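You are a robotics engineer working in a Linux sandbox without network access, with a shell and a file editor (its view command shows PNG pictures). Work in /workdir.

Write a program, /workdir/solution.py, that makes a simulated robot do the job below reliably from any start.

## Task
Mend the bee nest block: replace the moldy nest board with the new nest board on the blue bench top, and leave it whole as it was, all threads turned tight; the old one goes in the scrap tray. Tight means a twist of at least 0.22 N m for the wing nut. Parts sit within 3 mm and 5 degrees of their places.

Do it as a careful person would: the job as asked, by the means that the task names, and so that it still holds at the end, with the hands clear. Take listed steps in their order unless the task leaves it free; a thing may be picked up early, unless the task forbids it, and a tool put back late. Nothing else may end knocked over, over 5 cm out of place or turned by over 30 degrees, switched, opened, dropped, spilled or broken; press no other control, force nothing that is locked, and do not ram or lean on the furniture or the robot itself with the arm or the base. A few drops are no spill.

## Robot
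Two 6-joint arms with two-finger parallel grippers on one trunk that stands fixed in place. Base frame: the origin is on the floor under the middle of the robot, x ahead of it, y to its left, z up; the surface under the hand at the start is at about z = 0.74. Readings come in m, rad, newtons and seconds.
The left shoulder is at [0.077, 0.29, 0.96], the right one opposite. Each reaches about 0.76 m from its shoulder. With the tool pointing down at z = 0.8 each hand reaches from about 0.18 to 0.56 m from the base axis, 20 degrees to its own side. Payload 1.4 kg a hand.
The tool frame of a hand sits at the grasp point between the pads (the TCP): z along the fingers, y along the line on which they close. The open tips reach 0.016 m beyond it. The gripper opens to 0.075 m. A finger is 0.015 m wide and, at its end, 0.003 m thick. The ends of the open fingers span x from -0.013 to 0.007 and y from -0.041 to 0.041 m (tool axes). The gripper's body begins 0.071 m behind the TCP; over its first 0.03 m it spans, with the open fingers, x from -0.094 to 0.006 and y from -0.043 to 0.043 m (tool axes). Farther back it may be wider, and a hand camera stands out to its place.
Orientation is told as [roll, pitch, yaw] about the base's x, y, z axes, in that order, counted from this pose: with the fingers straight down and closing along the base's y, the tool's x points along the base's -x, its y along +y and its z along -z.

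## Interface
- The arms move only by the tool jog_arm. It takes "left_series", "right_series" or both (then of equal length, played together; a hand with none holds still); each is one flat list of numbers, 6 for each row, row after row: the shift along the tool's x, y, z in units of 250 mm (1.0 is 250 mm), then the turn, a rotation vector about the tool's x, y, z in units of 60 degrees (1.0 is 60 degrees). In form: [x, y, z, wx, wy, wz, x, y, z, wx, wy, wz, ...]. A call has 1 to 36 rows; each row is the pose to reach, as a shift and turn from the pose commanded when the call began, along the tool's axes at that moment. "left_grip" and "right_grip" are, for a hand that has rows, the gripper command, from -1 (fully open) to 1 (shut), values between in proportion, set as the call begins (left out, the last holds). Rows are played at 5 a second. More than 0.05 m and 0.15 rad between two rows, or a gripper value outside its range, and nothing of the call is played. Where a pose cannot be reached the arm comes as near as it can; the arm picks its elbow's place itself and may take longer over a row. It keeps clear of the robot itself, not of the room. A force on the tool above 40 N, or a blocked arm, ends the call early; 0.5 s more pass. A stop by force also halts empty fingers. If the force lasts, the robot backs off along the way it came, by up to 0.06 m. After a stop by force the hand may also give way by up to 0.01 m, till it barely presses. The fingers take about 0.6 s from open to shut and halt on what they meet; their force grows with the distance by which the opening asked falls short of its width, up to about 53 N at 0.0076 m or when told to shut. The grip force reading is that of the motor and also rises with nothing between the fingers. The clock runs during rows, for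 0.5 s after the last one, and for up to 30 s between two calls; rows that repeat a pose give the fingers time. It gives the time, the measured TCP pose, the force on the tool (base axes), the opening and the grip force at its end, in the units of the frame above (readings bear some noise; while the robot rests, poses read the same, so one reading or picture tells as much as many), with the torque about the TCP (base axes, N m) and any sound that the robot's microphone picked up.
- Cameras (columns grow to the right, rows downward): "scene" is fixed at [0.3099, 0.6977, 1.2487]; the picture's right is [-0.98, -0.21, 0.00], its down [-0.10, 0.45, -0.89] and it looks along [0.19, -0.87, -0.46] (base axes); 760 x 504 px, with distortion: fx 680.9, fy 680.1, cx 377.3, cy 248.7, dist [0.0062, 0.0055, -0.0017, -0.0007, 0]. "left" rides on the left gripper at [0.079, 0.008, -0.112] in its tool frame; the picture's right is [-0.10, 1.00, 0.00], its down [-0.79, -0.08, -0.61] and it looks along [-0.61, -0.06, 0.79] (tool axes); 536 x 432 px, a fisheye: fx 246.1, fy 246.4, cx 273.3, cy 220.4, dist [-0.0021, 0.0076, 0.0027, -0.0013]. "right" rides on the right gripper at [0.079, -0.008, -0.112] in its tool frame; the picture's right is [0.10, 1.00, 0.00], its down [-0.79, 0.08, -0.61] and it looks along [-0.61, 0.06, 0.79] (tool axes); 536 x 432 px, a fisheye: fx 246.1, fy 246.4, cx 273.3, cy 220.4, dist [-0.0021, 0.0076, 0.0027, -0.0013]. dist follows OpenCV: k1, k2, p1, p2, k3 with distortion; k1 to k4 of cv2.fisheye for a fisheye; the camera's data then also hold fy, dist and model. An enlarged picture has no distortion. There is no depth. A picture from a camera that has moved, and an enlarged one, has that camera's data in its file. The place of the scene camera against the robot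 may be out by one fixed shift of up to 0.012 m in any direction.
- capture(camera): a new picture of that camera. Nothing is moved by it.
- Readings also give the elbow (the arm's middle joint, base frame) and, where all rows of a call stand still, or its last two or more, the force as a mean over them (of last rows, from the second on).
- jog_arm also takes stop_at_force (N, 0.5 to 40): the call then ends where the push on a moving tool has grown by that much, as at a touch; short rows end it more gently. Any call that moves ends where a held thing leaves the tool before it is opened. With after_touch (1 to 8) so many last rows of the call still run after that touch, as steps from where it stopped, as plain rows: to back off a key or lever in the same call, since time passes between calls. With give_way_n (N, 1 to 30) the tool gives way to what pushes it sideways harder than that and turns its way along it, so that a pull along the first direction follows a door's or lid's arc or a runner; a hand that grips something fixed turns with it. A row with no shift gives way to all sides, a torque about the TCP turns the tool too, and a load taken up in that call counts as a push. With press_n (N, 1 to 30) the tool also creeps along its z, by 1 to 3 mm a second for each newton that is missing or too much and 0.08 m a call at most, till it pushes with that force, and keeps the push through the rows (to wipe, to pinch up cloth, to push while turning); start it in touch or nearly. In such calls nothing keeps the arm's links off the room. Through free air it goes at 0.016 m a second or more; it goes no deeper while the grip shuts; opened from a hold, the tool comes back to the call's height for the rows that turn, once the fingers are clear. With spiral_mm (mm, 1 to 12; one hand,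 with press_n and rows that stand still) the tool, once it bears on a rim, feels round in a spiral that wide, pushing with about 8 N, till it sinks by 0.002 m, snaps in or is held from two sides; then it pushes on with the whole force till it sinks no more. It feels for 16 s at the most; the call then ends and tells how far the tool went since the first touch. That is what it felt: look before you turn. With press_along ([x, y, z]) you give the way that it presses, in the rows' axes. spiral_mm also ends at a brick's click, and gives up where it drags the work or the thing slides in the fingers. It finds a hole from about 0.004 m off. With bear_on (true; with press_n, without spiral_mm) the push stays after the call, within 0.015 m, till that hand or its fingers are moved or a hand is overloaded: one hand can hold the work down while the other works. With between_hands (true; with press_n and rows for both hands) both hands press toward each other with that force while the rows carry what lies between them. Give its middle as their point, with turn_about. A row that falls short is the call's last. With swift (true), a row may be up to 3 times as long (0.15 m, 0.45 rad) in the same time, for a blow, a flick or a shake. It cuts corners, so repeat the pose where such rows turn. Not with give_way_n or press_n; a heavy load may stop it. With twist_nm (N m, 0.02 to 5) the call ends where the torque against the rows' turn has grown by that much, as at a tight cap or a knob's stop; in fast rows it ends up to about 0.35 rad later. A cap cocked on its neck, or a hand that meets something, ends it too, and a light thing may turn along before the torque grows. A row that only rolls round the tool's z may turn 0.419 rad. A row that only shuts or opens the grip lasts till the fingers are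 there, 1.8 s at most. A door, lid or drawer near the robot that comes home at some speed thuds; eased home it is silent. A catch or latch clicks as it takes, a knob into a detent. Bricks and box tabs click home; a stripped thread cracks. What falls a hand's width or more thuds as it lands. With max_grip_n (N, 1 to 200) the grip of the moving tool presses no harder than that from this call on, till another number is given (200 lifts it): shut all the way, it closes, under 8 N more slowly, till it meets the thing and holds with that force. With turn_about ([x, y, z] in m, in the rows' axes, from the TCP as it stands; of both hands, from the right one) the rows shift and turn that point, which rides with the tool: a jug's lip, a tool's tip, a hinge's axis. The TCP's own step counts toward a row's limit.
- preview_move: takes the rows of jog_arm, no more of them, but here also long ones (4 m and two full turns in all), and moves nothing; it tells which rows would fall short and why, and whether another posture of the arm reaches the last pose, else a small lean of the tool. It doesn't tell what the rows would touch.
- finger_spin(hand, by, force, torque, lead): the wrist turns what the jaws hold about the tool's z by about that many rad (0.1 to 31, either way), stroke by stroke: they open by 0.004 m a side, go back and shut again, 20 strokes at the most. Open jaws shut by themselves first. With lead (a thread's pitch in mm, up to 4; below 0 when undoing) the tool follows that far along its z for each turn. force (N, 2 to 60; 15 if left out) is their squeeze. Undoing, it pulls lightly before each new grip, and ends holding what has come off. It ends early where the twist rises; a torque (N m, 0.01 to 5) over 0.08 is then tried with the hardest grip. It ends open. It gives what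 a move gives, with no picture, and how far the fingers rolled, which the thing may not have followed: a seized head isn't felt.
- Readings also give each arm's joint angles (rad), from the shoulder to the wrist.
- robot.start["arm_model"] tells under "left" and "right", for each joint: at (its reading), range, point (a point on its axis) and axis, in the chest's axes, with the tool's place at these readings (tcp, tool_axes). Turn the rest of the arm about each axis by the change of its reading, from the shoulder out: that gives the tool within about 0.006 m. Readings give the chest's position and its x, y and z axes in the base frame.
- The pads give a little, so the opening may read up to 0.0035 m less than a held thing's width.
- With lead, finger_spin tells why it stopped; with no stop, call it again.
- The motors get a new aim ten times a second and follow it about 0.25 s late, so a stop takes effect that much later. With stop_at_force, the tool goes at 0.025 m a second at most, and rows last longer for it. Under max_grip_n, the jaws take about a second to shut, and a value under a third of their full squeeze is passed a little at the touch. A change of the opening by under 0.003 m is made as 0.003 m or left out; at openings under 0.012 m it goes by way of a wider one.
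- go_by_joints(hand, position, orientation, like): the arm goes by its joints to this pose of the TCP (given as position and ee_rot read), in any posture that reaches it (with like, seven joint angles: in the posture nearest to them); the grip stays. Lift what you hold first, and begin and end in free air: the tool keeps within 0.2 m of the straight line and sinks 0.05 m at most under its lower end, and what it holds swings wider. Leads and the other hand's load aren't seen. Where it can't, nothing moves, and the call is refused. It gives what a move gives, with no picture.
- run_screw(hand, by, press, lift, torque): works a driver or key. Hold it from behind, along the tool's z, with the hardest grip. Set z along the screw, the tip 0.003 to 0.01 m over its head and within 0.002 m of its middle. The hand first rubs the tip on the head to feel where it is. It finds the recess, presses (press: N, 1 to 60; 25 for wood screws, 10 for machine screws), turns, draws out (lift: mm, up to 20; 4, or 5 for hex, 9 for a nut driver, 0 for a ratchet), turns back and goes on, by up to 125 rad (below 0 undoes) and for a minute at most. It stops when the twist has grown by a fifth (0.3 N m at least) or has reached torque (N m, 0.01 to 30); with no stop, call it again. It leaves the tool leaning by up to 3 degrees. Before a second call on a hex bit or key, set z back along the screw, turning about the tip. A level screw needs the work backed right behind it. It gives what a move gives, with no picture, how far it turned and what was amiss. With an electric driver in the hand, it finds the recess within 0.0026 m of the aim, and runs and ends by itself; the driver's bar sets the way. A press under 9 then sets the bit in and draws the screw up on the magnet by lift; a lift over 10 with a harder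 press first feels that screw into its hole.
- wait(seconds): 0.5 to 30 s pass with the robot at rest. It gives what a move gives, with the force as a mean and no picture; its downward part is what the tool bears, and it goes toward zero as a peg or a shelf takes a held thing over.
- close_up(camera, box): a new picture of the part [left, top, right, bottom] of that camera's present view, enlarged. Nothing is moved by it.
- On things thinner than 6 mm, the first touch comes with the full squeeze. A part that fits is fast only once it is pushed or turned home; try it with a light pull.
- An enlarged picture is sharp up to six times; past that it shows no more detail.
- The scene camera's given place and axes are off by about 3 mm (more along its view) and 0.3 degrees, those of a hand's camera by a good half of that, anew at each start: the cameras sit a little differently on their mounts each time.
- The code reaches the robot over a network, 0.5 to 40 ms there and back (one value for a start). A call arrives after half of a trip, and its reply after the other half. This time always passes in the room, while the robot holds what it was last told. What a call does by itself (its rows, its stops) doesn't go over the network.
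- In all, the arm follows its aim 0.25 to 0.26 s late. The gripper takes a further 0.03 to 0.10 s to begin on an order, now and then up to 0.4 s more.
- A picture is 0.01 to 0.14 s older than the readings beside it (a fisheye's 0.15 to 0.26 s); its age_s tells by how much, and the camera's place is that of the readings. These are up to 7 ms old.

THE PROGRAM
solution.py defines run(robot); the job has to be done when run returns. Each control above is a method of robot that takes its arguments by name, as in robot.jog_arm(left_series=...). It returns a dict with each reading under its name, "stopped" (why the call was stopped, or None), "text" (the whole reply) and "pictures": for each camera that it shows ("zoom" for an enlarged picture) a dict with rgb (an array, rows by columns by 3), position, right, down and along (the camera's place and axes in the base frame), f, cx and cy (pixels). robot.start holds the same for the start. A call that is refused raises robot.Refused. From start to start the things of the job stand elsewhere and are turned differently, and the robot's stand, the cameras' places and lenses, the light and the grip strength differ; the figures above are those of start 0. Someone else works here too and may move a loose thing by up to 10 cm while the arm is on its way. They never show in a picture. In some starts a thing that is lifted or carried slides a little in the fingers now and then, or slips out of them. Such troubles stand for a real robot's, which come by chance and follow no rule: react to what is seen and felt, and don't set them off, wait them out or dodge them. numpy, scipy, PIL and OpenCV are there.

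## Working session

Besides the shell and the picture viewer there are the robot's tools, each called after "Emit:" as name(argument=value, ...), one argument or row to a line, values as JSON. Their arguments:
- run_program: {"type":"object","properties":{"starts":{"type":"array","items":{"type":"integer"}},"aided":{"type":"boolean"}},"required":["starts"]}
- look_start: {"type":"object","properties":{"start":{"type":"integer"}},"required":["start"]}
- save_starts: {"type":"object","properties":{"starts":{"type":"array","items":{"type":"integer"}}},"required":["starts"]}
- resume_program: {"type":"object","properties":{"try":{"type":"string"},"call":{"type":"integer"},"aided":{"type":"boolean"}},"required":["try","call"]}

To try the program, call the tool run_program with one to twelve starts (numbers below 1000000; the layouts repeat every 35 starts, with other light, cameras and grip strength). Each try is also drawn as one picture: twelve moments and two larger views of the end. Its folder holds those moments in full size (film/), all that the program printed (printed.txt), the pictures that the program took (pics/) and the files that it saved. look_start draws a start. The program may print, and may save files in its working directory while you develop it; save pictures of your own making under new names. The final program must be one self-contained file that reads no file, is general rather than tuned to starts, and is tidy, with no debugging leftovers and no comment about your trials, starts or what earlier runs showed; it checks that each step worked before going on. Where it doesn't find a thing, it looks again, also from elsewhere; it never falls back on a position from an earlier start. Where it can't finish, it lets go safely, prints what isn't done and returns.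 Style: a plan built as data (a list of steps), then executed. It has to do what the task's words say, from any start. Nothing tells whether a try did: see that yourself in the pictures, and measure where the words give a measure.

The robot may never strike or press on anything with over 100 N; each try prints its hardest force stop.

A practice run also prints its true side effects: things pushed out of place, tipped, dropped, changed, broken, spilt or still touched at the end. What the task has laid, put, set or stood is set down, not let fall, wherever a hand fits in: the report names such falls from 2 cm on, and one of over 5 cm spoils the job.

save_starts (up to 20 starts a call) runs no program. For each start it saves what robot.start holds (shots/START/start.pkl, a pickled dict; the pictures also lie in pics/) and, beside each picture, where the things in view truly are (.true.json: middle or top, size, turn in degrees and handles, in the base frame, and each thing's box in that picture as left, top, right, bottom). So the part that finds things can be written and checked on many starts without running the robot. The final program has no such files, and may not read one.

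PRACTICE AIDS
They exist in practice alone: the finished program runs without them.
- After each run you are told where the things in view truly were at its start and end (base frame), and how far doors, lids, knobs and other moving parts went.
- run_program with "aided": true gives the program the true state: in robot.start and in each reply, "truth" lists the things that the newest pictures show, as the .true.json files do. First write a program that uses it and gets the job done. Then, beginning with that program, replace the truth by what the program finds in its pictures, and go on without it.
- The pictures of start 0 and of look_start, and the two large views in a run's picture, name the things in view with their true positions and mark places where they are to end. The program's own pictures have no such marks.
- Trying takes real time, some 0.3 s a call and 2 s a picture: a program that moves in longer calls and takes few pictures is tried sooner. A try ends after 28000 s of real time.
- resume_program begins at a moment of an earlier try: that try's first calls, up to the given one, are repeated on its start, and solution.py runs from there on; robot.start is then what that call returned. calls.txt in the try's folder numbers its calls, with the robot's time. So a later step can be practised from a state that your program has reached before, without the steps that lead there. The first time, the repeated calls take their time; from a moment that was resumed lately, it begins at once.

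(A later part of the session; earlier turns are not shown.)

Emit:
run_program(
  starts=[36,38,42,46,52,54],
  aided=true,
)

```text
start 36: the program ran to its end; ended at 472 s after 325 calls; force stops 0; side effects: none; picture: runs/021_start36/film.png
truly, at the start (base frame, m): nest board middle [0.405, 0.085, 0.769], turned -30.0 degrees; nest board middle [0.405, 0.085, 0.784], turned -30.0 degrees; nest board middle [0.376, 0.272, 0.747], turned 116.0 degrees; nest board middle [0.405, 0.085, 0.814], turned -30.0 degrees; nest board middle [0.405, 0.085, 0.829], turned -30.0 degrees; roof board middle [0.405, 0.085, 0.845], turned -30.0 degrees; wing nut middle [0.376, 0.035, 0.862], turned -30.0 degrees; wing nut middle [0.434, 0.135, 0.862], turned -30.0 degrees; moldy nest board middle [0.405, 0.085, 0.799], turned -30.0 degrees; scrap tray top [0.394, -0.133, 0.744], turned -94.0 degrees; scrap tray middle [0.394, -0.133, 0.751], turned -94.0 degrees; nest block foot middle [0.405, 0.085, 0.804], turned -30.0 degrees; escape cone middle [0.27, -0.35, 0.766], turned -90.0 degrees; escape cone middle [0.27, -0.42, 0.766], turned -90.0 degrees; short batten middle [0.457, -0.377, 0.749], turned 0.0 degrees
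truly, at the end (base frame, m): nest board middle [0.396, 0.089, 0.769], turned -24.0 degrees; nest board middle [0.396, 0.089, 0.784], turned -24.0 degrees; nest board middle [0.376, 0.272, 0.747], turned 116.0 degrees; nest board middle [0.396, 0.089, 0.814], turned -24.0 degrees; nest board middle [0.396, 0.089, 0.829], turned -24.0 degrees; roof board middle [0.396, 0.089, 0.845], turned -24.0 degrees; wing nut middle [0.372, 0.036, 0.862], turned -24.0 degrees; wing nut middle [0.527, 0.067, 0.749], turned 61.0 degrees; moldy nest board middle [0.396, 0.089, 0.799], turned -24.0 degrees; scrap tray top [0.394, -0.133, 0.744], turned -94.0 degrees; escape cone middle [0.27, -0.42, 0.766], turned -90.0 degrees; escape cone middle [0.27, -0.35, 0.766], turned -90.0 degrees; short batten middle [0.457, -0.43, 0.749], turned 0.0 degrees; short batten middle [0.457, -0.377, 0.749], turned 0.0 degrees; mini hive roof middle [0.32, 0.7, 0.755], turned -90.0 degrees; frame feeder middle [0.5, 0.582, 0.795], turned -90.0 degrees
137 234s trying to pick up again: wing nut 1 is not in the fingers
157 259s trying to pick up again: wing nut 1 is not in the fingers
176 283s trying to pick up again: wing nut 1 is not in the fingers
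193 303s trying to drop: the left arm cannot reach there
212 326s trying to drop: the left arm cannot reach there
232 354s trying to drop: the left arm cannot reach there
250 374s trying to drop: the left arm cannot reach there
270 400s trying to drop: the left arm cannot reach there
292 426s trying to drop: the left arm cannot reach there
315 458s trying to pick up again: wing nut 1 is not in the fingers
325 472s end real 643 s

start 38: the program ran to its end; ended at 646 s after 492 calls; force stops 0; side effects: none; picture: runs/021_start38/film.png
truly, at the start (base frame, m): nest board middle [0.455, 0.135, 0.769], turned -30.0 degrees; nest board middle [0.455, 0.135, 0.784], turned -30.0 degrees; nest board middle [0.436, 0.335, 0.747], turned 127.0 degrees; nest board middle [0.455, 0.135, 0.814], turned -30.0 degrees; nest board middle [0.455, 0.135, 0.829], turned -30.0 degrees; roof board middle [0.455, 0.135, 0.845], turned -30.0 degrees; wing nut middle [0.426, 0.085, 0.862], turned -30.0 degrees; wing nut middle [0.484, 0.185, 0.862], turned -30.0 degrees; moldy nest board middle [0.455, 0.135, 0.799], turned -30.0 degrees; scrap tray top [0.484, -0.139, 0.744], turned -92.0 degrees; nest block foot middle [0.455, 0.135, 0.804], turned -30.0 degrees; escape cone middle [0.32, -0.3, 0.766], turned -90.0 degrees; scrap tray middle [0.484, -0.139, 0.751], turned -92.0 degrees; escape cone middle [0.32, -0.37, 0.766], turned -90.0 degrees; short batten middle [0.507, -0.327, 0.749], turned 0.0 degrees
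truly, at the end (base frame, m): nest board middle [0.446, 0.138, 0.769], turned -24.0 degrees; nest board middle [0.446, 0.138, 0.784], turned -24.0 degrees; nest board middle [0.436, 0.335, 0.747], turned 127.0 degrees; nest board middle [0.446, 0.138, 0.814], turned -24.0 degrees; nest board middle [0.446, 0.138, 0.829], turned -25.0 degrees; roof board middle [0.446, 0.138, 0.845], turned -24.0 degrees; wing nut middle [0.422, 0.085, 0.862], turned -24.0 degrees; wing nut middle [0.295, 0.16, 0.749], turned 90.0 degrees; moldy nest board middle [0.446, 0.138, 0.799], turned -25.0 degrees; scrap tray top [0.484, -0.139, 0.744], turned -92.0 degrees; escape cone middle [0.32, -0.37, 0.766], turned -90.0 degrees; escape cone middle [0.32, -0.3, 0.766], turned -90.0 degrees; long batten middle [0.297, -0.685, 0.749], turned -90.0 degrees; long batten middle [0.35, -0.685, 0.749], turned -90.0 degrees; short batten middle [0.507, -0.38, 0.749], turned 0.0 degrees; short batten middle [0.507, -0.327, 0.749], turned 0.0 degrees
142 249s trying to pick up again: wing nut 1 is not in the fingers
193 302s trying to pick up again: wing nut 1 is not where it was
251 362s trying to pick up again: wing nut 1 is not where it was
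309 446s trying to pick up again: the left arm stopped short: stopped in row 5 (left hand): the held thing left the tool; the commanded pose is now the measured one
362 506s trying to pick up again: wing nut 1 is not where it was
418 568s trying to pick up again: wing nut 1 is not where it was
446 598s trying to pick up again: wing nut 1 is not where it was
481 624s trying to pick up again: no hand can get at wing nut 1
483 634s trying to pick up again: no hand can get at wing nut 1
485 636s trying to pick up again: no hand can get at wing nut 1
487 639s trying to pick up again: no hand can get at wing nut 1
489 641s trying to pick up again: no hand can get at wing nut 1
489 641s not done: pick up again
492 646s end real 1101 s

start 42: the program ran to its end; ended at 810 s after 572 calls; force stops 0; side effects: none; picture: runs/021_start42/film.png
truly, at the start (base frame, m): nest board middle [0.405, -0.015, 0.769], turned -30.0 degrees; nest board middle [0.405, -0.015, 0.784], turned -30.0 degrees; nest board middle [0.419, 0.199, 0.747], turned 138.0 degrees; nest board middle [0.405, -0.015, 0.814], turned -30.0 degrees; nest board middle [0.405, -0.015, 0.829], turned -30.0 degrees; roof board middle [0.405, -0.015, 0.845], turned -30.0 degrees; wing nut middle [0.376, -0.065, 0.862], turned -30.0 degrees; wing nut middle [0.434, 0.035, 0.862], turned -30.0 degrees; moldy nest board middle [0.405, -0.015, 0.799], turned -30.0 degrees; scrap tray top [0.355, -0.292, 0.744], turned -77.0 degrees; scrap tray middle [0.355, -0.292, 0.751], turned -77.0 degrees; nest block foot middle [0.405, -0.015, 0.804], turned -30.0 degrees; escape cone middle [0.27, -0.45, 0.766], turned -90.0 degrees; leaflet middle [0.667, 0.062, 0.873], turned -99.0 degrees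; escape cone middle [0.27, -0.52, 0.766], turned -90.0 degrees; short batten middle [0.457, -0.477, 0.749], turned 0.0 degrees
truly, at the end (base frame, m): nest board middle [0.404, -0.012, 0.769], turned -29.0 degrees; nest board middle [0.404, -0.012, 0.784], turned -29.0 degrees; nest board middle [0.419, 0.199, 0.747], turned 138.0 degrees; nest board middle [0.404, -0.012, 0.814], turned -29.0 degrees; nest board middle [0.404, -0.012, 0.829], turned -29.0 degrees; roof board middle [0.404, -0.012, 0.845], turned -29.0 degrees; wing nut middle [0.376, -0.063, 0.862], turned -29.0 degrees; wing nut middle [0.62, -0.33, 0.746], turned -179.0 degrees; moldy nest board middle [0.404, -0.012, 0.799], turned -29.0 degrees; scrap tray top [0.355, -0.292, 0.744], turned -77.0 degrees; escape cone middle [0.27, -0.45, 0.766], turned -90.0 degrees; escape cone middle [0.27, -0.52, 0.766], turned -90.0 degrees; scrap tray middle [0.355, -0.292, 0.751], turned -77.0 degrees; mini hive roof middle [0.32, 0.6, 0.755], turned -90.0 degrees; frame feeder middle [0.5, 0.482, 0.795], turned -90.0 degrees; short batten middle [0.457, -0.477, 0.749], turned 0.0 degrees
129 228s trying to pick up again: wing nut 1 is not in the fingers
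165 271s trying to pick up again: wing nut 1 is not where it was
192 300s trying to pick up again: wing nut 1 is not where it was
212 321s trying to pick up again: wing nut 1 is not where it was
238 355s trying to pick up again: wing nut 1 is not where it was
267 398s trying to pick up again: wing nut 1 is not where it was
324 488s trying to pick up again: wing nut 1 is not where it was
370 546s trying to pick up again: wing nut 1 is not where it was
393 575s trying to pick up again: wing nut 1 is not where it was
432 633s trying to pick up again: wing nut 1 is not where it was
487 714s trying to pick up again: wing nut 1 is not in the fingers
538 768s trying to pick up again: wing nut 1 is not where it was
550 774s trying to pick up again: no hand can get at wing nut 1
553 785s trying to pick up again: no hand can get at wing nut 1
555 788s trying to pick up again: no hand can get at wing nut 1
557 790s trying to pick up again: no hand can get at wing nut 1
559 793s trying to pick up again: no hand can get at wing nut 1
561 795s trying to pick up again: no hand can get at wing nut 1
563 798s trying to pick up again: no hand can get at wing nut 1
565 800s trying to pick up again: no hand can get at wing nut 1
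567 803s trying to pick up again: no hand can get at wing nut 1
569 805s trying to pick up again: no hand can get at wing nut 1
569 805s not done: pick up again
572 810s end real 1219 s

start 46: the program ran to its end; ended at 690 s after 579 calls; force stops 0; side effects: none; picture: runs/021_start46/film.png
truly, at the start (base frame, m): nest board middle [0.405, 0.035, 0.769], turned -30.0 degrees; nest board middle [0.405, 0.035, 0.784], turned -30.0 degrees; nest board middle [0.317, 0.278, 0.747], turned -7.0 degrees; nest board middle [0.405, 0.035, 0.814], turned -30.0 degrees; nest board middle [0.405, 0.035, 0.829], turned -30.0 degrees; roof board middle [0.405, 0.035, 0.845], turned -30.0 degrees; wing nut middle [0.376, -0.015, 0.862], turned -30.0 degrees; wing nut middle [0.434, 0.085, 0.862], turned -30.0 degrees; moldy nest board middle [0.405, 0.035, 0.799], turned -30.0 degrees; scrap tray top [0.351, -0.242, 0.744], turned -79.0 degrees; scrap tray middle [0.351, -0.242, 0.751], turned -79.0 degrees; nest block foot middle [0.405, 0.035, 0.804], turned -30.0 degrees; escape cone middle [0.27, -0.4, 0.766], turned -90.0 degrees; escape cone middle [0.27, -0.47, 0.766], turned -90.0 degrees; short batten middle [0.457, -0.427, 0.749], turned 0.0 degrees
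truly, at the end (base frame, m): nest board middle [0.402, 0.038, 0.769], turned -28.0 degrees; nest board middle [0.402, 0.038, 0.784], turned -28.0 degrees; nest board middle [0.317, 0.278, 0.747], turned -7.0 degrees; nest board middle [0.402, 0.038, 0.814], turned -28.0 degrees; nest board middle [0.402, 0.038, 0.829], turned -28.0 degrees; roof board middle [0.402, 0.038, 0.845], turned -28.0 degrees; wing nut middle [0.375, -0.013, 0.862], turned -28.0 degrees; wing nut middle [0.476, 0.214, 0.749], turned -111.0 degrees; moldy nest board middle [0.402, 0.038, 0.799], turned -28.0 degrees; scrap tray top [0.351, -0.242, 0.744], turned -79.0 degrees; escape cone middle [0.27, -0.4, 0.766], turned -90.0 degrees; escape cone middle [0.27, -0.47, 0.766], turned -90.0 degrees; scrap tray middle [0.351, -0.242, 0.751], turned -79.0 degrees; short batten middle [0.457, -0.427, 0.749], turned 0.0 degrees; short batten middle [0.457, -0.48, 0.749], turned 0.0 degrees; mini hive roof middle [0.32, 0.65, 0.755], turned -90.0 degrees
134 234s trying to pick up again: wing nut 1 is not in the fingers
178 282s trying to pick up again: wing nut 1 is not where it was
229 331s trying to pick up again: wing nut 1 is not where it was
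276 381s trying to pick up again: wing nut 1 is not where it was
322 430s trying to pick up again: wing nut 1 is not where it was
373 483s trying to pick up again: wing nut 1 is not where it was
422 535s trying to pick up again: wing nut 1 is not where it was
474 585s trying to pick up again: wing nut 1 is not where it was
525 635s trying to pick up again: wing nut 1 is not where it was
572 674s trying to pick up again: no hand can get at wing nut 1
574 682s trying to pick up again: no hand can get at wing nut 1
576 685s trying to pick up again: no hand can get at wing nut 1
576 685s not done: pick up again
579 690s end real 1206 s

start 52: the program ran to its end; ended at 891 s after 637 calls; force stops 0; side effects: none; picture: runs/021_start52/film.png
truly, at the start (base frame, m): nest board middle [0.455, 0.085, 0.769], turned -30.0 degrees; nest board middle [0.455, 0.085, 0.784], turned -30.0 degrees; nest board middle [0.5, 0.267, 0.747], turned 76.0 degrees; nest board middle [0.455, 0.085, 0.814], turned -30.0 degrees; nest board middle [0.455, 0.085, 0.829], turned -30.0 degrees; roof board middle [0.455, 0.085, 0.845], turned -30.0 degrees; wing nut middle [0.426, 0.035, 0.862], turned -30.0 degrees; wing nut middle [0.484, 0.135, 0.862], turned -30.0 degrees; moldy nest board middle [0.455, 0.085, 0.799], turned -30.0 degrees; scrap tray top [0.507, -0.14, 0.744], turned -84.0 degrees; nest block foot middle [0.455, 0.085, 0.804], turned -30.0 degrees; scrap tray middle [0.507, -0.14, 0.751], turned -84.0 degrees; escape cone middle [0.32, -0.35, 0.766], turned -90.0 degrees; escape cone middle [0.32, -0.42, 0.766], turned -90.0 degrees
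truly, at the end (base frame, m): nest board middle [0.443, 0.089, 0.769], turned -23.0 degrees; nest board middle [0.443, 0.089, 0.784], turned -23.0 degrees; nest board middle [0.5, 0.267, 0.747], turned 76.0 degrees; nest board middle [0.443, 0.089, 0.814], turned -23.0 degrees; nest board middle [0.443, 0.089, 0.829], turned -23.0 degrees; roof board middle [0.443, 0.089, 0.845], turned -23.0 degrees; wing nut middle [0.42, 0.036, 0.862], turned -23.0 degrees; wing nut middle [0.35, 0.217, 0.749], turned 132.0 degrees; moldy nest board middle [0.443, 0.089, 0.799], turned -23.0 degrees; scrap tray top [0.507, -0.14, 0.744], turned -84.0 degrees; escape cone middle [0.32, -0.42, 0.766], turned -90.0 degrees; escape cone middle [0.32, -0.35, 0.766], turned -90.0 degrees; short batten middle [0.507, -0.43, 0.749], turned 0.0 degrees; short batten middle [0.507, -0.377, 0.749], turned 0.0 degrees; long batten middle [0.297, -0.735, 0.749], turned -90.0 degrees; mini hive roof middle [0.37, 0.7, 0.755], turned -90.0 degrees
138 244s trying to pick up again: wing nut 1 is not in the fingers
189 298s trying to pick up again: wing nut 1 is not where it was
242 378s trying to pick up again: wing nut 1 is not in the fingers
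293 432s trying to pick up again: wing nut 1 is not where it was
366 539s trying to pick up again: wing nut 1 is not in the fingers
431 616s trying to pick up again: wing nut 1 is not where it was
467 662s trying to pick up again: wing nut 1 is not where it was
520 724s trying to pick up again: wing nut 1 is not where it was
564 789s trying to pick up again: wing nut 1 is not in the fingers
637 891s end real 1301 s

start 54: the program ran to its end; ended at 976 s after 649 calls; force stops 0; side effects: none; picture: runs/021_start54/film.png
truly, at the start (base frame, m): nest board middle [0.405, -0.015, 0.769], turned -30.0 degrees; nest board middle [0.405, -0.015, 0.784], turned -30.0 degrees; nest board middle [0.39, 0.189, 0.747], turned 30.0 degrees; nest board middle [0.405, -0.015, 0.814], turned -30.0 degrees; nest board middle [0.405, -0.015, 0.829], turned -30.0 degrees; roof board middle [0.405, -0.015, 0.845], turned -30.0 degrees; wing nut middle [0.376, -0.065, 0.862], turned -30.0 degrees; wing nut middle [0.434, 0.035, 0.862], turned -30.0 degrees; moldy nest board middle [0.405, -0.015, 0.799], turned -30.0 degrees; scrap tray top [0.525, -0.27, 0.744], turned -79.0 degrees; nest block foot middle [0.405, -0.015, 0.804], turned -30.0 degrees; scrap tray middle [0.525, -0.27, 0.751], turned -79.0 degrees; escape cone middle [0.27, -0.45, 0.766], turned -90.0 degrees
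truly, at the end (base frame, m): nest board middle [0.406, -0.014, 0.769], turned -30.0 degrees; nest board middle [0.406, -0.014, 0.784], turned -30.0 degrees; nest board middle [0.39, 0.189, 0.747], turned 30.0 degrees; nest board middle [0.406, -0.014, 0.814], turned -30.0 degrees; nest board middle [0.406, -0.014, 0.829], turned -30.0 degrees; roof board middle [0.406, -0.014, 0.845], turned -30.0 degrees; wing nut middle [0.377, -0.064, 0.862], turned -30.0 degrees; wing nut middle [0.554, 0.221, 0.746], turned -170.0 degrees; moldy nest board middle [0.406, -0.014, 0.799], turned -30.0 degrees; scrap tray top [0.525, -0.27, 0.744], turned -79.0 degrees; escape cone middle [0.27, -0.45, 0.766], turned -90.0 degrees; escape cone middle [0.27, -0.52, 0.766], turned -90.0 degrees; mini hive roof middle [0.32, 0.6, 0.755], turned -90.0 degrees; short batten middle [0.457, -0.477, 0.749], turned 0.0 degrees; frame feeder middle [0.5, 0.482, 0.795], turned -90.0 degrees; mini frame middle [0.5, 0.527, 0.795], turned -90.0 degrees
139 248s trying to pick up again: wing nut 1 is not in the fingers
198 332s trying to pick up again: wing nut 1 is not in the fingers
226 366s trying to pick up again: the fingers missed wing nut 1
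249 398s trying to pick up again: wing nut 1 is not where it was
292 471s trying to pick up again: wing nut 1 is not where it was
336 530s trying to pick up again: wing nut 1 is not where it was
375 581s trying to pick up again: wing nut 1 is not where it was
428 663s trying to pick up again: wing nut 1 is not where it was
454 691s trying to pick up again: wing nut 1 is not where it was
484 736s trying to pick up again: wing nut 1 is not where it was
540 821s trying to pick up again: wing nut 1 is not where it was
595 888s trying to pick up again: wing nut 1 is not where it was
645 966s trying to pick up again: wing nut 1 is not where it was
645 966s not done: pick up again
649 976s end real 1290 s
```

```bash
cd /workdir/runs/021_start46 && awk '$1>=125 && $1<=280' log.txt | grep -v "line \|fit the block" | cut -c1-210 | head -120
```

```text
 126  220.7    fit wing nut 1 l q 0.66 n 152 d [-0.2 -0.1 -0.3 -1.6  7.5 -0.9] sd [0.3 0.1 0.3 3.7 3.9 1.7] 
 126  220.7    learn s 0 (500.6 180.3 740.0 | 140.1 t0.0) TRUE d[-6.6  2.7 -0.5] yaw -0 tilt 0 
 128  223.7     grip 0 -> 11.7 F 51.1 moved [-0.3  0.3 -0.1  1.4  1.4 -1.6]
 130  225.8    fit wing nut 1 l q 0.54 n 136 d [-0.  -0.  -0.2 -1.7  8.9  1.5] sd [0.3 0.1 0.3 4.8 4.2 1.9] 
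 130  225.8   held wing nut 1 moved [-0.  -0.  -0.2 -1.7  8.9  1.5] w 11.7 (499.2 180.9 772.9 | 140.2 t0.2) TRUE d[-6.1  2.1  1.6] yaw -0 tilt 0
 131  228.0   travel l (502.9 188.5 809.1 | 143.9 t153.3) err [-0.4 -0.1  0.1 -0.9 -1.5 -1.6]
 132  229.3     grip 75 -> 75.0 F 0.1 moved [ 0.9 -0.   2.2 -0.1 -1.9 -0.4]
 133  231.5 DROPPED (500.6 179.8 822.2 | 139.9 t24.9) [('wing nut', array([375., -13., 862.]), -28.0, 0), ('wing nut', array([481., 167., 746.]), -41.0, 90)]
 133  231.5 ## done: drop
 133  231.5  spot wing nut 1 1.00 left grasp (3.1 -0.0 20.7 | -0.1 t170.6) (500.0 180.0 740.0 | 140.0 t0.0)
 134  234.3   travel l (498.7 181.9 801.2 | 139.9 t170.6) err [ 1.1 -0.1  0.5 -0.3  1.3 -0.2]
 134  234.3 ## trying to pick up again: wing nut 1 is not in the fingers
 135  235.2  lose wing nut 1 (500.0 180.2 779.2 | 140.0 t0.2) -> (500.0 180.2 740.0 | 140.0 t0.0) 
 139  239.7    learn s 1 (407.8 36.5 740.0 | 62.1 t0.0) TRUE d[-5.8  1.5 -0.5] yaw -0 tilt 0 
 139  239.7  spot? the block left True (407.8 36.5 740.0 | 62.1 t0.0) TRUE d[-5.8  1.5 -0.5] yaw -0 tilt 0
 140  239.7    fit wing nut 1 l q 0.21 n 159 d [   1.8   13.2    1.6    0.7    0.1 -109.3] sd [ 1.   0.2  2.7 13.6 15.8  9.8] FAILED
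 141  239.7    fit wing nut 1~ l q 0.23 n 101 d [  -0.5   13.6   -1.3 -180.6 -167.4   34.5] sd [ 1.   0.3  2.  44.9 26.5 22.1] FAILED
 142  239.7    fit wing nut 1 l q 0.15 n 154 d [ 2.3  2.  -0.6 -2.7  1.9  1.1] sd [ 1.1  1.3  3.  16.6 17.7 14.1] FAILED
 143  239.7    fit wing nut 1~ l q 0.25 n 116 d [  -5.7   -5.8    5.  -236.4  488.7  -93.5] sd [ 0.7  0.7  3.2 68.5 74.3 26.7] FAILED
 144  239.7    fit wing nut 1 l q 0.16 n 154 d [ -8.6  -2.7   0.4   0.9  -2.2 212.6] sd [ 1.4  1.4  3.  17.5 17.7 13.4] FAILED
 145  239.7    fit wing nut 1~ l q 0.23 n 116 d [  -7.    -5.4    6.3 -259.8  507.   216.6] sd [ 0.9  0.7  3.3 85.9 91.2 32.8] FAILED
 146  239.7    fit wing nut 1 l q 0.18 n 153 d [   1.7   -2.3    0.3    2.1    0.4 -172.2] sd [ 3.2  0.4  3.5 17.7 18.  15.9] FAILED
 147  239.7    fit wing nut 1~ l q 0.25 n 116 d [  -5.5   -5.5    4.9  -65.   680.5 -130.7] sd [  1.    0.9   3.6  94.6 108.   39.3] FAILED
 147  239.7  spot? wing nut 1 left False  
 148  250.1   travel l (297.2 169.8 1003.1 | 179.7 t162.5) err [ 0.7 -0.2  1.6 -1.1 -8.8 -5.5]
 150  250.1    learn s 2 (408.2 37.0 740.0 | 62.1 t0.0) TRUE d[-6.2  1.  -0.5] yaw -0 tilt 0 
 150  250.1  spot? the block left True (408.2 37.0 740.0 | 62.1 t0.0) TRUE d[-6.2  1.  -0.5] yaw -0 tilt 0
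 151  250.1    fit wing nut 1 l q 0.18 n 147 d [  7.  -11.5  -1.7  -0.2   5.  122.9] sd [ 1.8  2.2  3.1 17.8 15.8 28.1] FAILED
 152  250.1    fit wing nut 1~ l q 0.32 n 96 d [  -5.2   -1.1    0.5  129.4 -279.9 -258.5] sd [ 2.1  4.1  2.9 27.7 27.6 28.1] FAILED
 153  250.1    fit wing nut 1 l q 0.26 n 156 d [  -4.2    2.5   -0.3   10.    -0.7 -141.7] sd [ 0.5  2.5  2.8 17.1 16.6 23.7] FAILED
 154  250.1    fit wing nut 1~ l q 0.32 n 111 d [  -0.6   -3.2   -1.9 -182.3  103.5   17.4] sd [ 0.3  3.8  3.  15.3 29.1 11.5] FAILED
 155  250.1    fit wing nut 1 l q 0.15 n 144 d [ 0.9 -2.6  0.  -1.2 -1.6  2.6] sd [ 3.5  1.7  3.2 17.6 15.7 15.3] FAILED
 156  250.1    fit wing nut 1~ l q 0.18 n 156 d [  -0.2   -2.7   -0.2   11.5 -449.6  -78.3] sd [ 1.6  0.9  3.7 92.4 67.8 36. ] FAILED
 157  250.1    fit wing nut 1 l q 0.18 n 147 d [ 2.4  3.7 -0.7 -3.   4.1 -7.3] sd [ 2.7  1.6  2.9 16.4 15.6 16.2] FAILED
 158  250.1    fit wing nut 1~ l q 0.20 n 151 d [  -3.7    7.2    4.   414.8  426.  -253.2] sd [ 3.   2.1  3.1 42.7 50.  30. ] FAILED
 158  250.1  spot? wing nut 1 left False  
 159  259.8   travel l (265.9 337.8 1002.9 | -160.0 t162.4) err [ -0.8  -1.    1.4  -0.2 -10.7  -1.5]
 161  259.8    learn s 27 (408.3 37.0 740.0 | 62.1 t0.0)  
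 161  259.8  spot? the block left True (408.3 37.0 740.0 | 62.1 t0.0) 
 162  259.8    fit wing nut 1 l q 0.31 n 150 d [   3.3   10.6   -1.1   -6.8    2.3 -195.2] sd [ 3.4  0.5  3.2 15.5 15.7 13.7] FAILED
 163  259.8    fit wing nut 1~ l q 0.33 n 80 d [  -9.9    1.8   -3.   367.1 -538.1   36. ] sd [ 3.1  6.1  1.6 20.6 32.1 23.7] FAILED
 164  259.8    fit wing nut 1 l q 0.33 n 147 d [   3.6   -0.6   -1.1   -5.3    4.8 -215.6] sd [ 2.9  1.1  3.1 16.3 15.3 11.9] FAILED
 165  259.8    fit wing nut 1~ l q 0.63 n 148 d [  -2.6   -7.3    2.4 -268.9  216.7  -50.9] sd [ 1.4  1.9  3.  19.  23.3 11.3] 
 165  259.8    learn s 1 (489.3 164.3 740.0 | 46.9 t0.0) TRUE d[-8.3  2.7 -0.5] yaw 2 tilt 90 
 165  259.8  spot? wing nut 1 left True (489.3 164.3 740.0 | 46.9 t0.0) TRUE d[-8.3  2.7 -0.5] yaw 2 tilt 90
 165  259.8  drag wing nut 1 left grasp (5.1 1.9 18.7 | -160.0 t153.0) (489.3 164.3 740.0 | 46.9 t0.0) -> (489.3 234.3 740.0 | 46.9 t0.0)
 166  268.3   travel l (491.0 171.3 797.4 | -113.0 t153.5) err [-0.5  2.  -1.3  8.5 -1.1 -0.8]
 167  268.3    fit wing nut 1~ l q 0.57 n 159 d [ -1.3   2.   -0.4 -85.  163.9  26. ] sd [ 0.1  0.1  0.5 18.   9.1  5.2] 
 167  268.3    learn s 1 (487.5 164.7 740.0 | 48.3 t0.0) TRUE d[-6.5  2.3 -0.5] yaw 1 tilt 90 
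 169  270.2    fit wing nut 1~ l q 0.55 n 151 d [ -0.   -0.7  -0.7 -94.7 202.8   6.2] sd [ 0.1  0.1  0.4 19.5  8.4  5.5] 
 169  270.2    learn s 1 (487.8 164.5 740.0 | 48.6 t0.0) TRUE d[-6.8  2.5 -0.5] yaw 0 tilt 90 
 171  272.2    fit wing nut 1~ l q 0.53 n 142 d [  0.4   0.4   0.5 -10.1 126.9  15.4] sd [ 0.1  0.1  0.4 20.1  7.7  4.8] 
 171  272.2    learn s 0 (487.7 164.7 740.0 | 49.2 t0.0) TRUE d[-6.7  2.3 -0.5] yaw -0 tilt 90 
 172  273.8     dip 6.0 went [-0.9  0.1 -1.9 -0.1  4.7  0.2]
 173  275.1     grip 0 -> 1.8 F 50.6 moved [ 0.1 -0.2  0.2 -1.7 -0.3  0.3]
 175  279.6     grip 75 -> 75.0 F 0.1 moved [ 0.5  0.3 -0.4  1.5 -0.3 -0.2]
 177  282.1    fit wing nut 1~ l none FAILED
 178  282.1    fit wing nut 1~ l none FAILED
 178  282.1 ## trying to pick up again: wing nut 1 is not where it was
 183  286.7    learn s 2 (406.8 37.0 740.0 | 62.2 t0.0) TRUE d[-4.8  1.  -0.5] yaw -0 tilt 0 
 183  286.7  spot? the block left True (406.8 37.0 740.0 | 62.2 t0.0) TRUE d[-4.8  1.  -0.5] yaw -0 tilt 0
 184  286.7    fit wing nut 1 l q 0.17 n 161 d [  0.1  -0.7   0.1 -11.3   3.4  45.3] sd [ 0.2  0.2  3.  10.5 17.1  9.7] FAILED
 185  286.7    fit wing nut 1~ l q 0.22 n 116 d [   4.7    9.1    0.7 -103.    21.4 -140.9] sd [ 0.4  0.5  2.3 47.9 34.9 14.8] FAILED
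 186  286.7    fit wing nut 1 l q 0.24 n 141 d [  5.8  13.1  -0.1   0.4   6.3 159.1] sd [ 1.6  0.9  2.5 16.2 14.5 10.2] FAILED
 187  286.7    fit wing nut 1~ l q 0.30 n 133 d [  -0.8    6.1   -2.1 -359.5 -253.1 -380.2] sd [ 0.7  0.6  2.9 69.2 18.9 20.6] FAILED
 188  286.7    fit wing nut 1 l q 0.21 n 146 d [ -2.7  -0.5  -2.7  -0.2  -5.1 129.1] sd [ 1.9  0.7  2.7 15.6 15.  11. ] FAILED
 189  286.7    fit wing nut 1~ l q 0.34 n 103 d [  -4.1    3.7    1.5 -117.8  -32.2   64.6] sd [ 1.6  0.6  2.3 35.  26.8 27.9] FAILED
 190  286.7    fit wing nut 1 l q 0.25 n 148 d [  -4.6    2.4   -3.6   -0.4    1.4 -116.6] sd [ 1.8  1.   2.3 16.5 13.9 12.8] FAILED
 191  286.7    fit wing nut 1~ l q 0.33 n 110 d [   4.    -9.5   -1.6   50.8 -216.7   78.9] sd [ 0.4  2.5  3.3 23.2 38.1 12.4] FAILED
 191  286.7  spot? wing nut 1 left False  
 192  297.0   travel l (296.3 169.8 1003.1 | -179.8 t162.7) err [-0.2 -0.2  1.7 -2.  -5.1  2.5]
 194  297.0    learn s 7 (407.8 37.0 740.0 | 62.3 t0.0) TRUE d[-5.8  1.  -0.5] yaw -0 tilt 0 
 194  297.0  spot? the block left True (407.8 37.0 740.0 | 62.3 t0.0) TRUE d[-5.8  1.  -0.5] yaw -0 tilt 0
 195  297.0    fit wing nut 1 l q 0.14 n 149 d [-2.7 10.8 -0.6 -0.5 -0.5 31.3] sd [ 2.7  1.   3.2 18.6 15.  23.3] FAILED
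 196  297.0    fit wing nut 1~ l q 0.24 n 99 d [  11.9    3.6   -0.9 -157.4 -147.5 -259.2] sd [ 3.5  1.9  2.9 26.7 42.7 26.8] FAILED
 197  297.0    fit wing nut 1 l q 0.31 n 151 d [ -1.8  -0.5   2.4   3.6   6.  112.4] sd [ 2.4  1.3  3.  16.9 14.1 18.9] FAILED
 198  297.0    fit wing nut 1~ l q 0.32 n 93 d [   3.5    8.2   -0.3  398.9 -200.7  141.5] sd [ 2.3  4.8  2.3 12.3 26.9 15.1] FAILED
 199  297.0    fit wing nut 1 l q 0.16 n 145 d [-0.3 -1.7  1.5  3.7  2.  -9.4] sd [ 2.4  1.7  3.1 17.5 15.2 15.5] FAILED
 200  297.0    fit wing nut 1~ l q 0.27 n 91 d [   5.9    1.     3.2 -271.3 -631.3   64.1] sd [ 2.3  5.1  2.2 11.8 29.5 21.8] FAILED
 201  297.0    fit wing nut 1 l q 0.17 n 144 d [  1.6   1.5  -0.9   1.3   2.6 111.1] sd [ 2.   1.5  3.1 17.7 16.6 15.7] FAILED
 202  297.0    fit wing nut 1~ l q 0.29 n 127 d [  -2.9    0.7   -0.6 -298.6 -363.   385.3] sd [ 0.8  0.5  3.4 73.6 30.  21.4] FAILED
 202  297.0  spot? wing nut 1 left False  
 203  306.7   travel l (266.6 337.8 1004.1 | -160.1 t162.4) err [ -0.1  -1.    2.7   2.2 -10.6  -2.4]
 205  306.7    learn s 20 (407.6 36.9 740.0 | 62.2 t0.0)  
 205  306.7  spot? the block left True (407.6 36.9 740.0 | 62.2 t0.0) 
 206  306.7    fit wing nut 1 l q 0.17 n 146 d [  -8.2   12.8    0.6    7.4   -4.6 -119.3] sd [ 3.   1.4  3.2 18.7 15.4 15.2] FAILED
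 207  306.7    fit wing nut 1~ l q 0.15 n 104 d [  -2.2   -3.1    2.7 -409.   358.2   81.1] sd [ 1.5  0.9  3.7 81.4 93.  38.8] FAILED
 208  306.7    fit wing nut 1 l q 0.22 n 149 d [  3.1   2.2   1.2  -2.8   3.5 -59.4] sd [ 1.7  2.6  3.1 17.7 16.5 20.4] FAILED
 209  306.7    fit wing nut 1~ l q 0.35 n 80 d [   3.7   -2.7    0.4  255.1 -541.9   82.1] sd [ 4.5  4.1  1.5 15.8 32.9 46.3] FAILED
 210  306.7    fit wing nut 1 l q 0.22 n 141 d [   0.3    6.9    0.1    3.9   -0.4 -182.2] sd [ 1.7  0.4  3.  15.3 16.7  9.7] FAILED
 211  306.7    fit wing nut 1~ l q 0.23 n 92 d [   2.3   -3.1   -0.3   81.9 -153.9  126.1] sd [ 0.8  1.3  3.6 56.4 60.6 30.8] FAILED
 212  306.7    fit wing nut 1 l q 0.25 n 154 d [  -1.8    7.8   -1.3  -18.5   -2.7 -121.3] sd [ 1.4  0.6  3.3 14.8 16.1  7.5] FAILED
 213  306.7    fit wing nut 1~ l q 0.36 n 76 d [  -5.4    3.     0.9  125.8 -519.8   15.9] sd [ 3.1  2.4  3.  24.  40.2 18.6] FAILED
 213  306.7  spot? wing nut 1 left False  
 215  319.1   travel r (295.2 -170.4 1000.5 | 179.8 t163.2) err [-1.3 -0.4 -0.9 -1.1  3.4 -3.1]
 217  319.1    learn s 1 (408.0 37.4 740.0 | 62.3 t0.0) TRUE d[-6.   0.6 -0.5] yaw -0 tilt 0 
 217  319.1  spot? the block right True (408.0 37.4 740.0 | 62.3 t0.0) TRUE d[-6.   0.6 -0.5] yaw -0 tilt 0
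 218  319.1    fit wing nut 1 r q 0.33 n 143 d [ -1.8  11.6  -2.3   0.6  -2.2 152.1] sd [ 4.4  1.4  3.  17.2 15.7 13.4] FAILED
 219  319.1    fit wing nut 1~ r q 0.38 n 122 d [  -7.3    0.4   -2.4  370.9 -174.3   57.1] sd [ 0.7  6.8  1.8 17.3 34.8 23.2] FAILED
 220  319.1    fit wing nut 1 r q 0.26 n 150 d [  -0.2    5.8   -1.1    1.4    4.2 -374.8] sd [ 3.1  3.8  2.8 18.7 15.8 29.8] FAILED
 221  319.1    fit wing nut 1~ r q 0.30 n 154 d [  -4.3    0.8   -1.2  183.4  351.9 -288.6] sd [ 5.7  2.5  1.5 15.6 29.9 36.1] FAILED
 222  319.1    fit wing nut 1 r q 0.33 n 150 d [  0.5  14.1  -2.2   0.3  -1.5 376.3] sd [ 3.2  3.9  3.  19.4 17.3 37. ] FAILED
 223  319.1    fit wing nut 1~ r q 0.53 n 103 d [  3.5  -3.4  -2.3 135.9 -85.   83.2] sd [ 5.1  1.   2.6 39.7 51.  66.7] 
 224  319.1    fit wing nut 1 r q 0.23 n 145 d [ -6.4   1.8   1.   20.7  -9.8 318.3] sd [ 4.7  0.5  3.  16.  16.5  9.4] FAILED
 225  319.1    fit wing nut 1~ r q 0.41 n 19 d [   0.8    0.9   -1.1  310.4 -401.7  129.7] sd [  4.7   6.    0.9  72.6  95.3 149.7] FAILED
 225  319.1    learn s 0 (383.1 346.9 740.0 | -94.9 t0.0) TRUE d[  92.9 -132.9    2.5] yaw 74 tilt 180 
 225  319.1  spot? wing nut 1 right True (383.1 346.9 740.0 | -94.9 t0.0) TRUE d[  92.9 -132.9    2.5] yaw 74 tilt 180
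 225  319.1  drag wing nut 1 left grasp (0.3 -1.8 19.9 | -80.0 t171.0) (383.1 346.9 740.0 | -94.9 t0.0) -> (418.1 286.3 740.0 | -94.9 t0.0)
 227  331.3   travel l (380.3 345.4 798.7 | -174.8 t171.0) err [-0.9 -1.3 -1.2 -8.8  0.1  0.6]
 228  331.3    fit wing nut 1~ l q 0.12 n 96 d [  -5.8   -3.2   -2.7  151.  -348.5  167.6] sd [ 0.6  0.8  1.5 21.1 16.8 11.6] FAILED
 229  331.3    fit wing nut 1~ l q 0.11 n 107 d [ -8.5  -9.9  -1.   -7.  -41.2 181.4] sd [ 0.3  0.9  1.4 20.6 16.9  6.6] FAILED
 229  331.3 ## trying to pick up again: wing nut 1 is not where it was
 234  337.1    learn s 12 (408.3 38.2 740.0 | 62.0 t0.0)  
 234  337.1  spot? the block left True (408.3 38.2 740.0 | 62.0 t0.0) 
 235  337.1    fit wing nut 1 l q 0.15 n 154 d [ -2.4  18.5  -0.8  -3.7   5.  166.2] sd [ 0.8  0.6  2.3 14.3 15.3  8.5] FAILED
 236  337.1    fit wing nut 1~ l q 0.15 n 110 d [  -2.     4.2   -0.4 -125.4 -232.9  -61. ] sd [ 0.3  1.3  3.  43.5 38.8 12.6] FAILED
 237  337.1    fit wing nut 1 l q 0.36 n 113 d [  5.5   0.8   4.9   5.7   0.6 121.2] sd [ 2.1  1.2  2.7 17.7 13.8 20.4] FAILED
 238  337.1    fit wing nut 1~ l q 0.37 n 160 d [   6.6   -4.4    2.7 -141.  -461.8 -213.6] sd [ 0.5  0.4  1.9 57.3 21.3 16.3] FAILED
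 239  337.1    fit wing nut 1 l q 0.24 n 141 d [ -4.9   8.6  -0.1  -9.3  -5.3 -17.3] sd [ 0.3  0.3  2.6 13.8 16.1  9.4] FAILED
 240  337.1    fit wing nut 1~ l q 0.28 n 80 d [ -1.6  -8.9  -0.7 -32.3   3.3 397.8] sd [ 0.5  0.4  2.8 56.6 38.1 19.1] FAILED
```

```bash
cd /workdir/runs && for d in 01[0-7]_*; do if [ -f $d/log.txt ]; then n=$(grep -c "## trying" $d/log.txt); if [ $n -gt 0 ]; then echo "== $d $(grep -c '## done' $d/log.txt) done"; grep "## trying\|not done" $d/log.txt | cut -c1-170 | head -5; fi; fi; done; ls -d 0* | sed 's/_start.*//' | uniq -c | tr '\n' ' '
```

```text
== 015_start0 9 done
 323  525.8 ## trying to put the new nest board on the block: the new nest board is not where it was
 398  607.9 ## trying to put the new nest board on the block: the new nest board sticks on the rods
 442  651.9 ## trying to put the new nest board on the block: the new nest board sticks on the rods
 483  693.2 ## trying to put the new nest board on the block: the new nest board sticks on the rods
 559  772.1 ## trying to put the new nest board on the block: the new nest board sticks on the rods
== 015_start1 8 done
 277  475.8 ## trying to lay nest board 4 aside: the left arm stopped short: stopped in row 5 (left hand): the held thing left the tool; the commanded pose is now the mea
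 335  527.4 ## trying to lay nest board 4 aside: cannot find nest board 4
 383  578.4 ## trying to lay nest board 4 aside: cannot find the block
 425  626.8 ## trying to lay nest board 4 aside: cannot find the block
 472  685.9 ## trying to put the moldy board in the scrap tray: the block is not where it was
== 015_start4 19 done
 296  494.3 ## trying to put the moldy board in the scrap tray: the block is not where it was
 342  572.0 ## trying to put the moldy board in the scrap tray: something is in the way of the moldy board
 352  593.4 ## trying to put the moldy board in the scrap tray: something is in the way of the moldy board
 356  598.3 ## trying to put the moldy board in the scrap tray: the scrap tray is not where it was
== 015_start5 19 done
 163  277.9 ## trying to take off wing nut 2: the left arm stopped short: stopped in row 4 (left hand): the held thing left the tool; the commanded pose is now the measur
== 017_start0 4 done
 116  200.0 ## trying to take off wing nut 1: the block is not where it was
 125  207.1 ## trying to take off wing nut 1: cannot make out wing nut 1 on its rod
 266  288.0 ## trying to take off wing nut 1: cannot find wing nut 1
 408  371.9 ## trying to take off wing nut 1: cannot find wing nut 1
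 547  458.2 ## trying to take off wing nut 1: cannot find wing nut 1
== 017_start1 22 done
 138  236.0 ## trying to take off wing nut 2: cannot make out wing nut 2 on its rod
 149  245.9 ## trying to take off wing nut 2: cannot make out wing nut 2 on its rod
 160  256.3 ## trying to take off wing nut 2: cannot make out wing nut 2 on its rod
 171  266.7 ## trying to take off wing nut 2: cannot make out wing nut 2 on its rod
== 017_start11 22 done
 201  365.9 ## trying to take off wing nut 2: the right arm stopped short: stopped in row 7 (right hand): the held thing left the tool; the commanded pose is now the meas
 302  508.8 ## trying to lay nest board 5 aside: nest board 5 sticks on the rods
== 017_start14 22 done
 123  211.6 ## trying to take off wing nut 1: the left arm stopped short: stopped in row 4 (left hand): the held thing left the tool; the commanded pose is now the measur
 883 1439.0 ## trying to put the block back in its place: the fingers did not get round the roof
== 017_start26 22 done
 154  267.9 ## trying to take off wing nut 2: the fingers missed wing nut 2
 465  760.3 ## trying to put the roof on the block: the roof is not where it was
== 017_start30 22 done
 446  705.5 ## trying to put the roof on the block: the right arm stopped short: stopped in row 7 (right hand): the held thing left the tool; the commanded pose is now th
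 603  979.5 ## trying to screw wing nut 2 on: the fingers did not get round wing nut 2
 635 1023.1 ## trying to screw wing nut 2 on: the fingers did not get round wing nut 2
== 017_start33 22 done
 317  533.8 ## trying to put the moldy board in the scrap tray: the moldy board sticks on the rods
== 017_start7 22 done
 319  557.8 ## trying to put the new nest board on the block: the new nest board is not where it was
 371  625.1 ## trying to put nest board 4 on the block: the left arm stopped short: stopped in row 8 (left hand): the held thing left the tool; the commanded pose is now 
 451  721.5 ## trying to put the roof on the block: the fingers did not get round the roof
      1 002       1 004       1 005       1 006       1 007       1 008       1 009       4 010       2 011       3 012       3 013       1 014       4 015      12 016      12 017       6 018       6 019       6 020       6 021 
```

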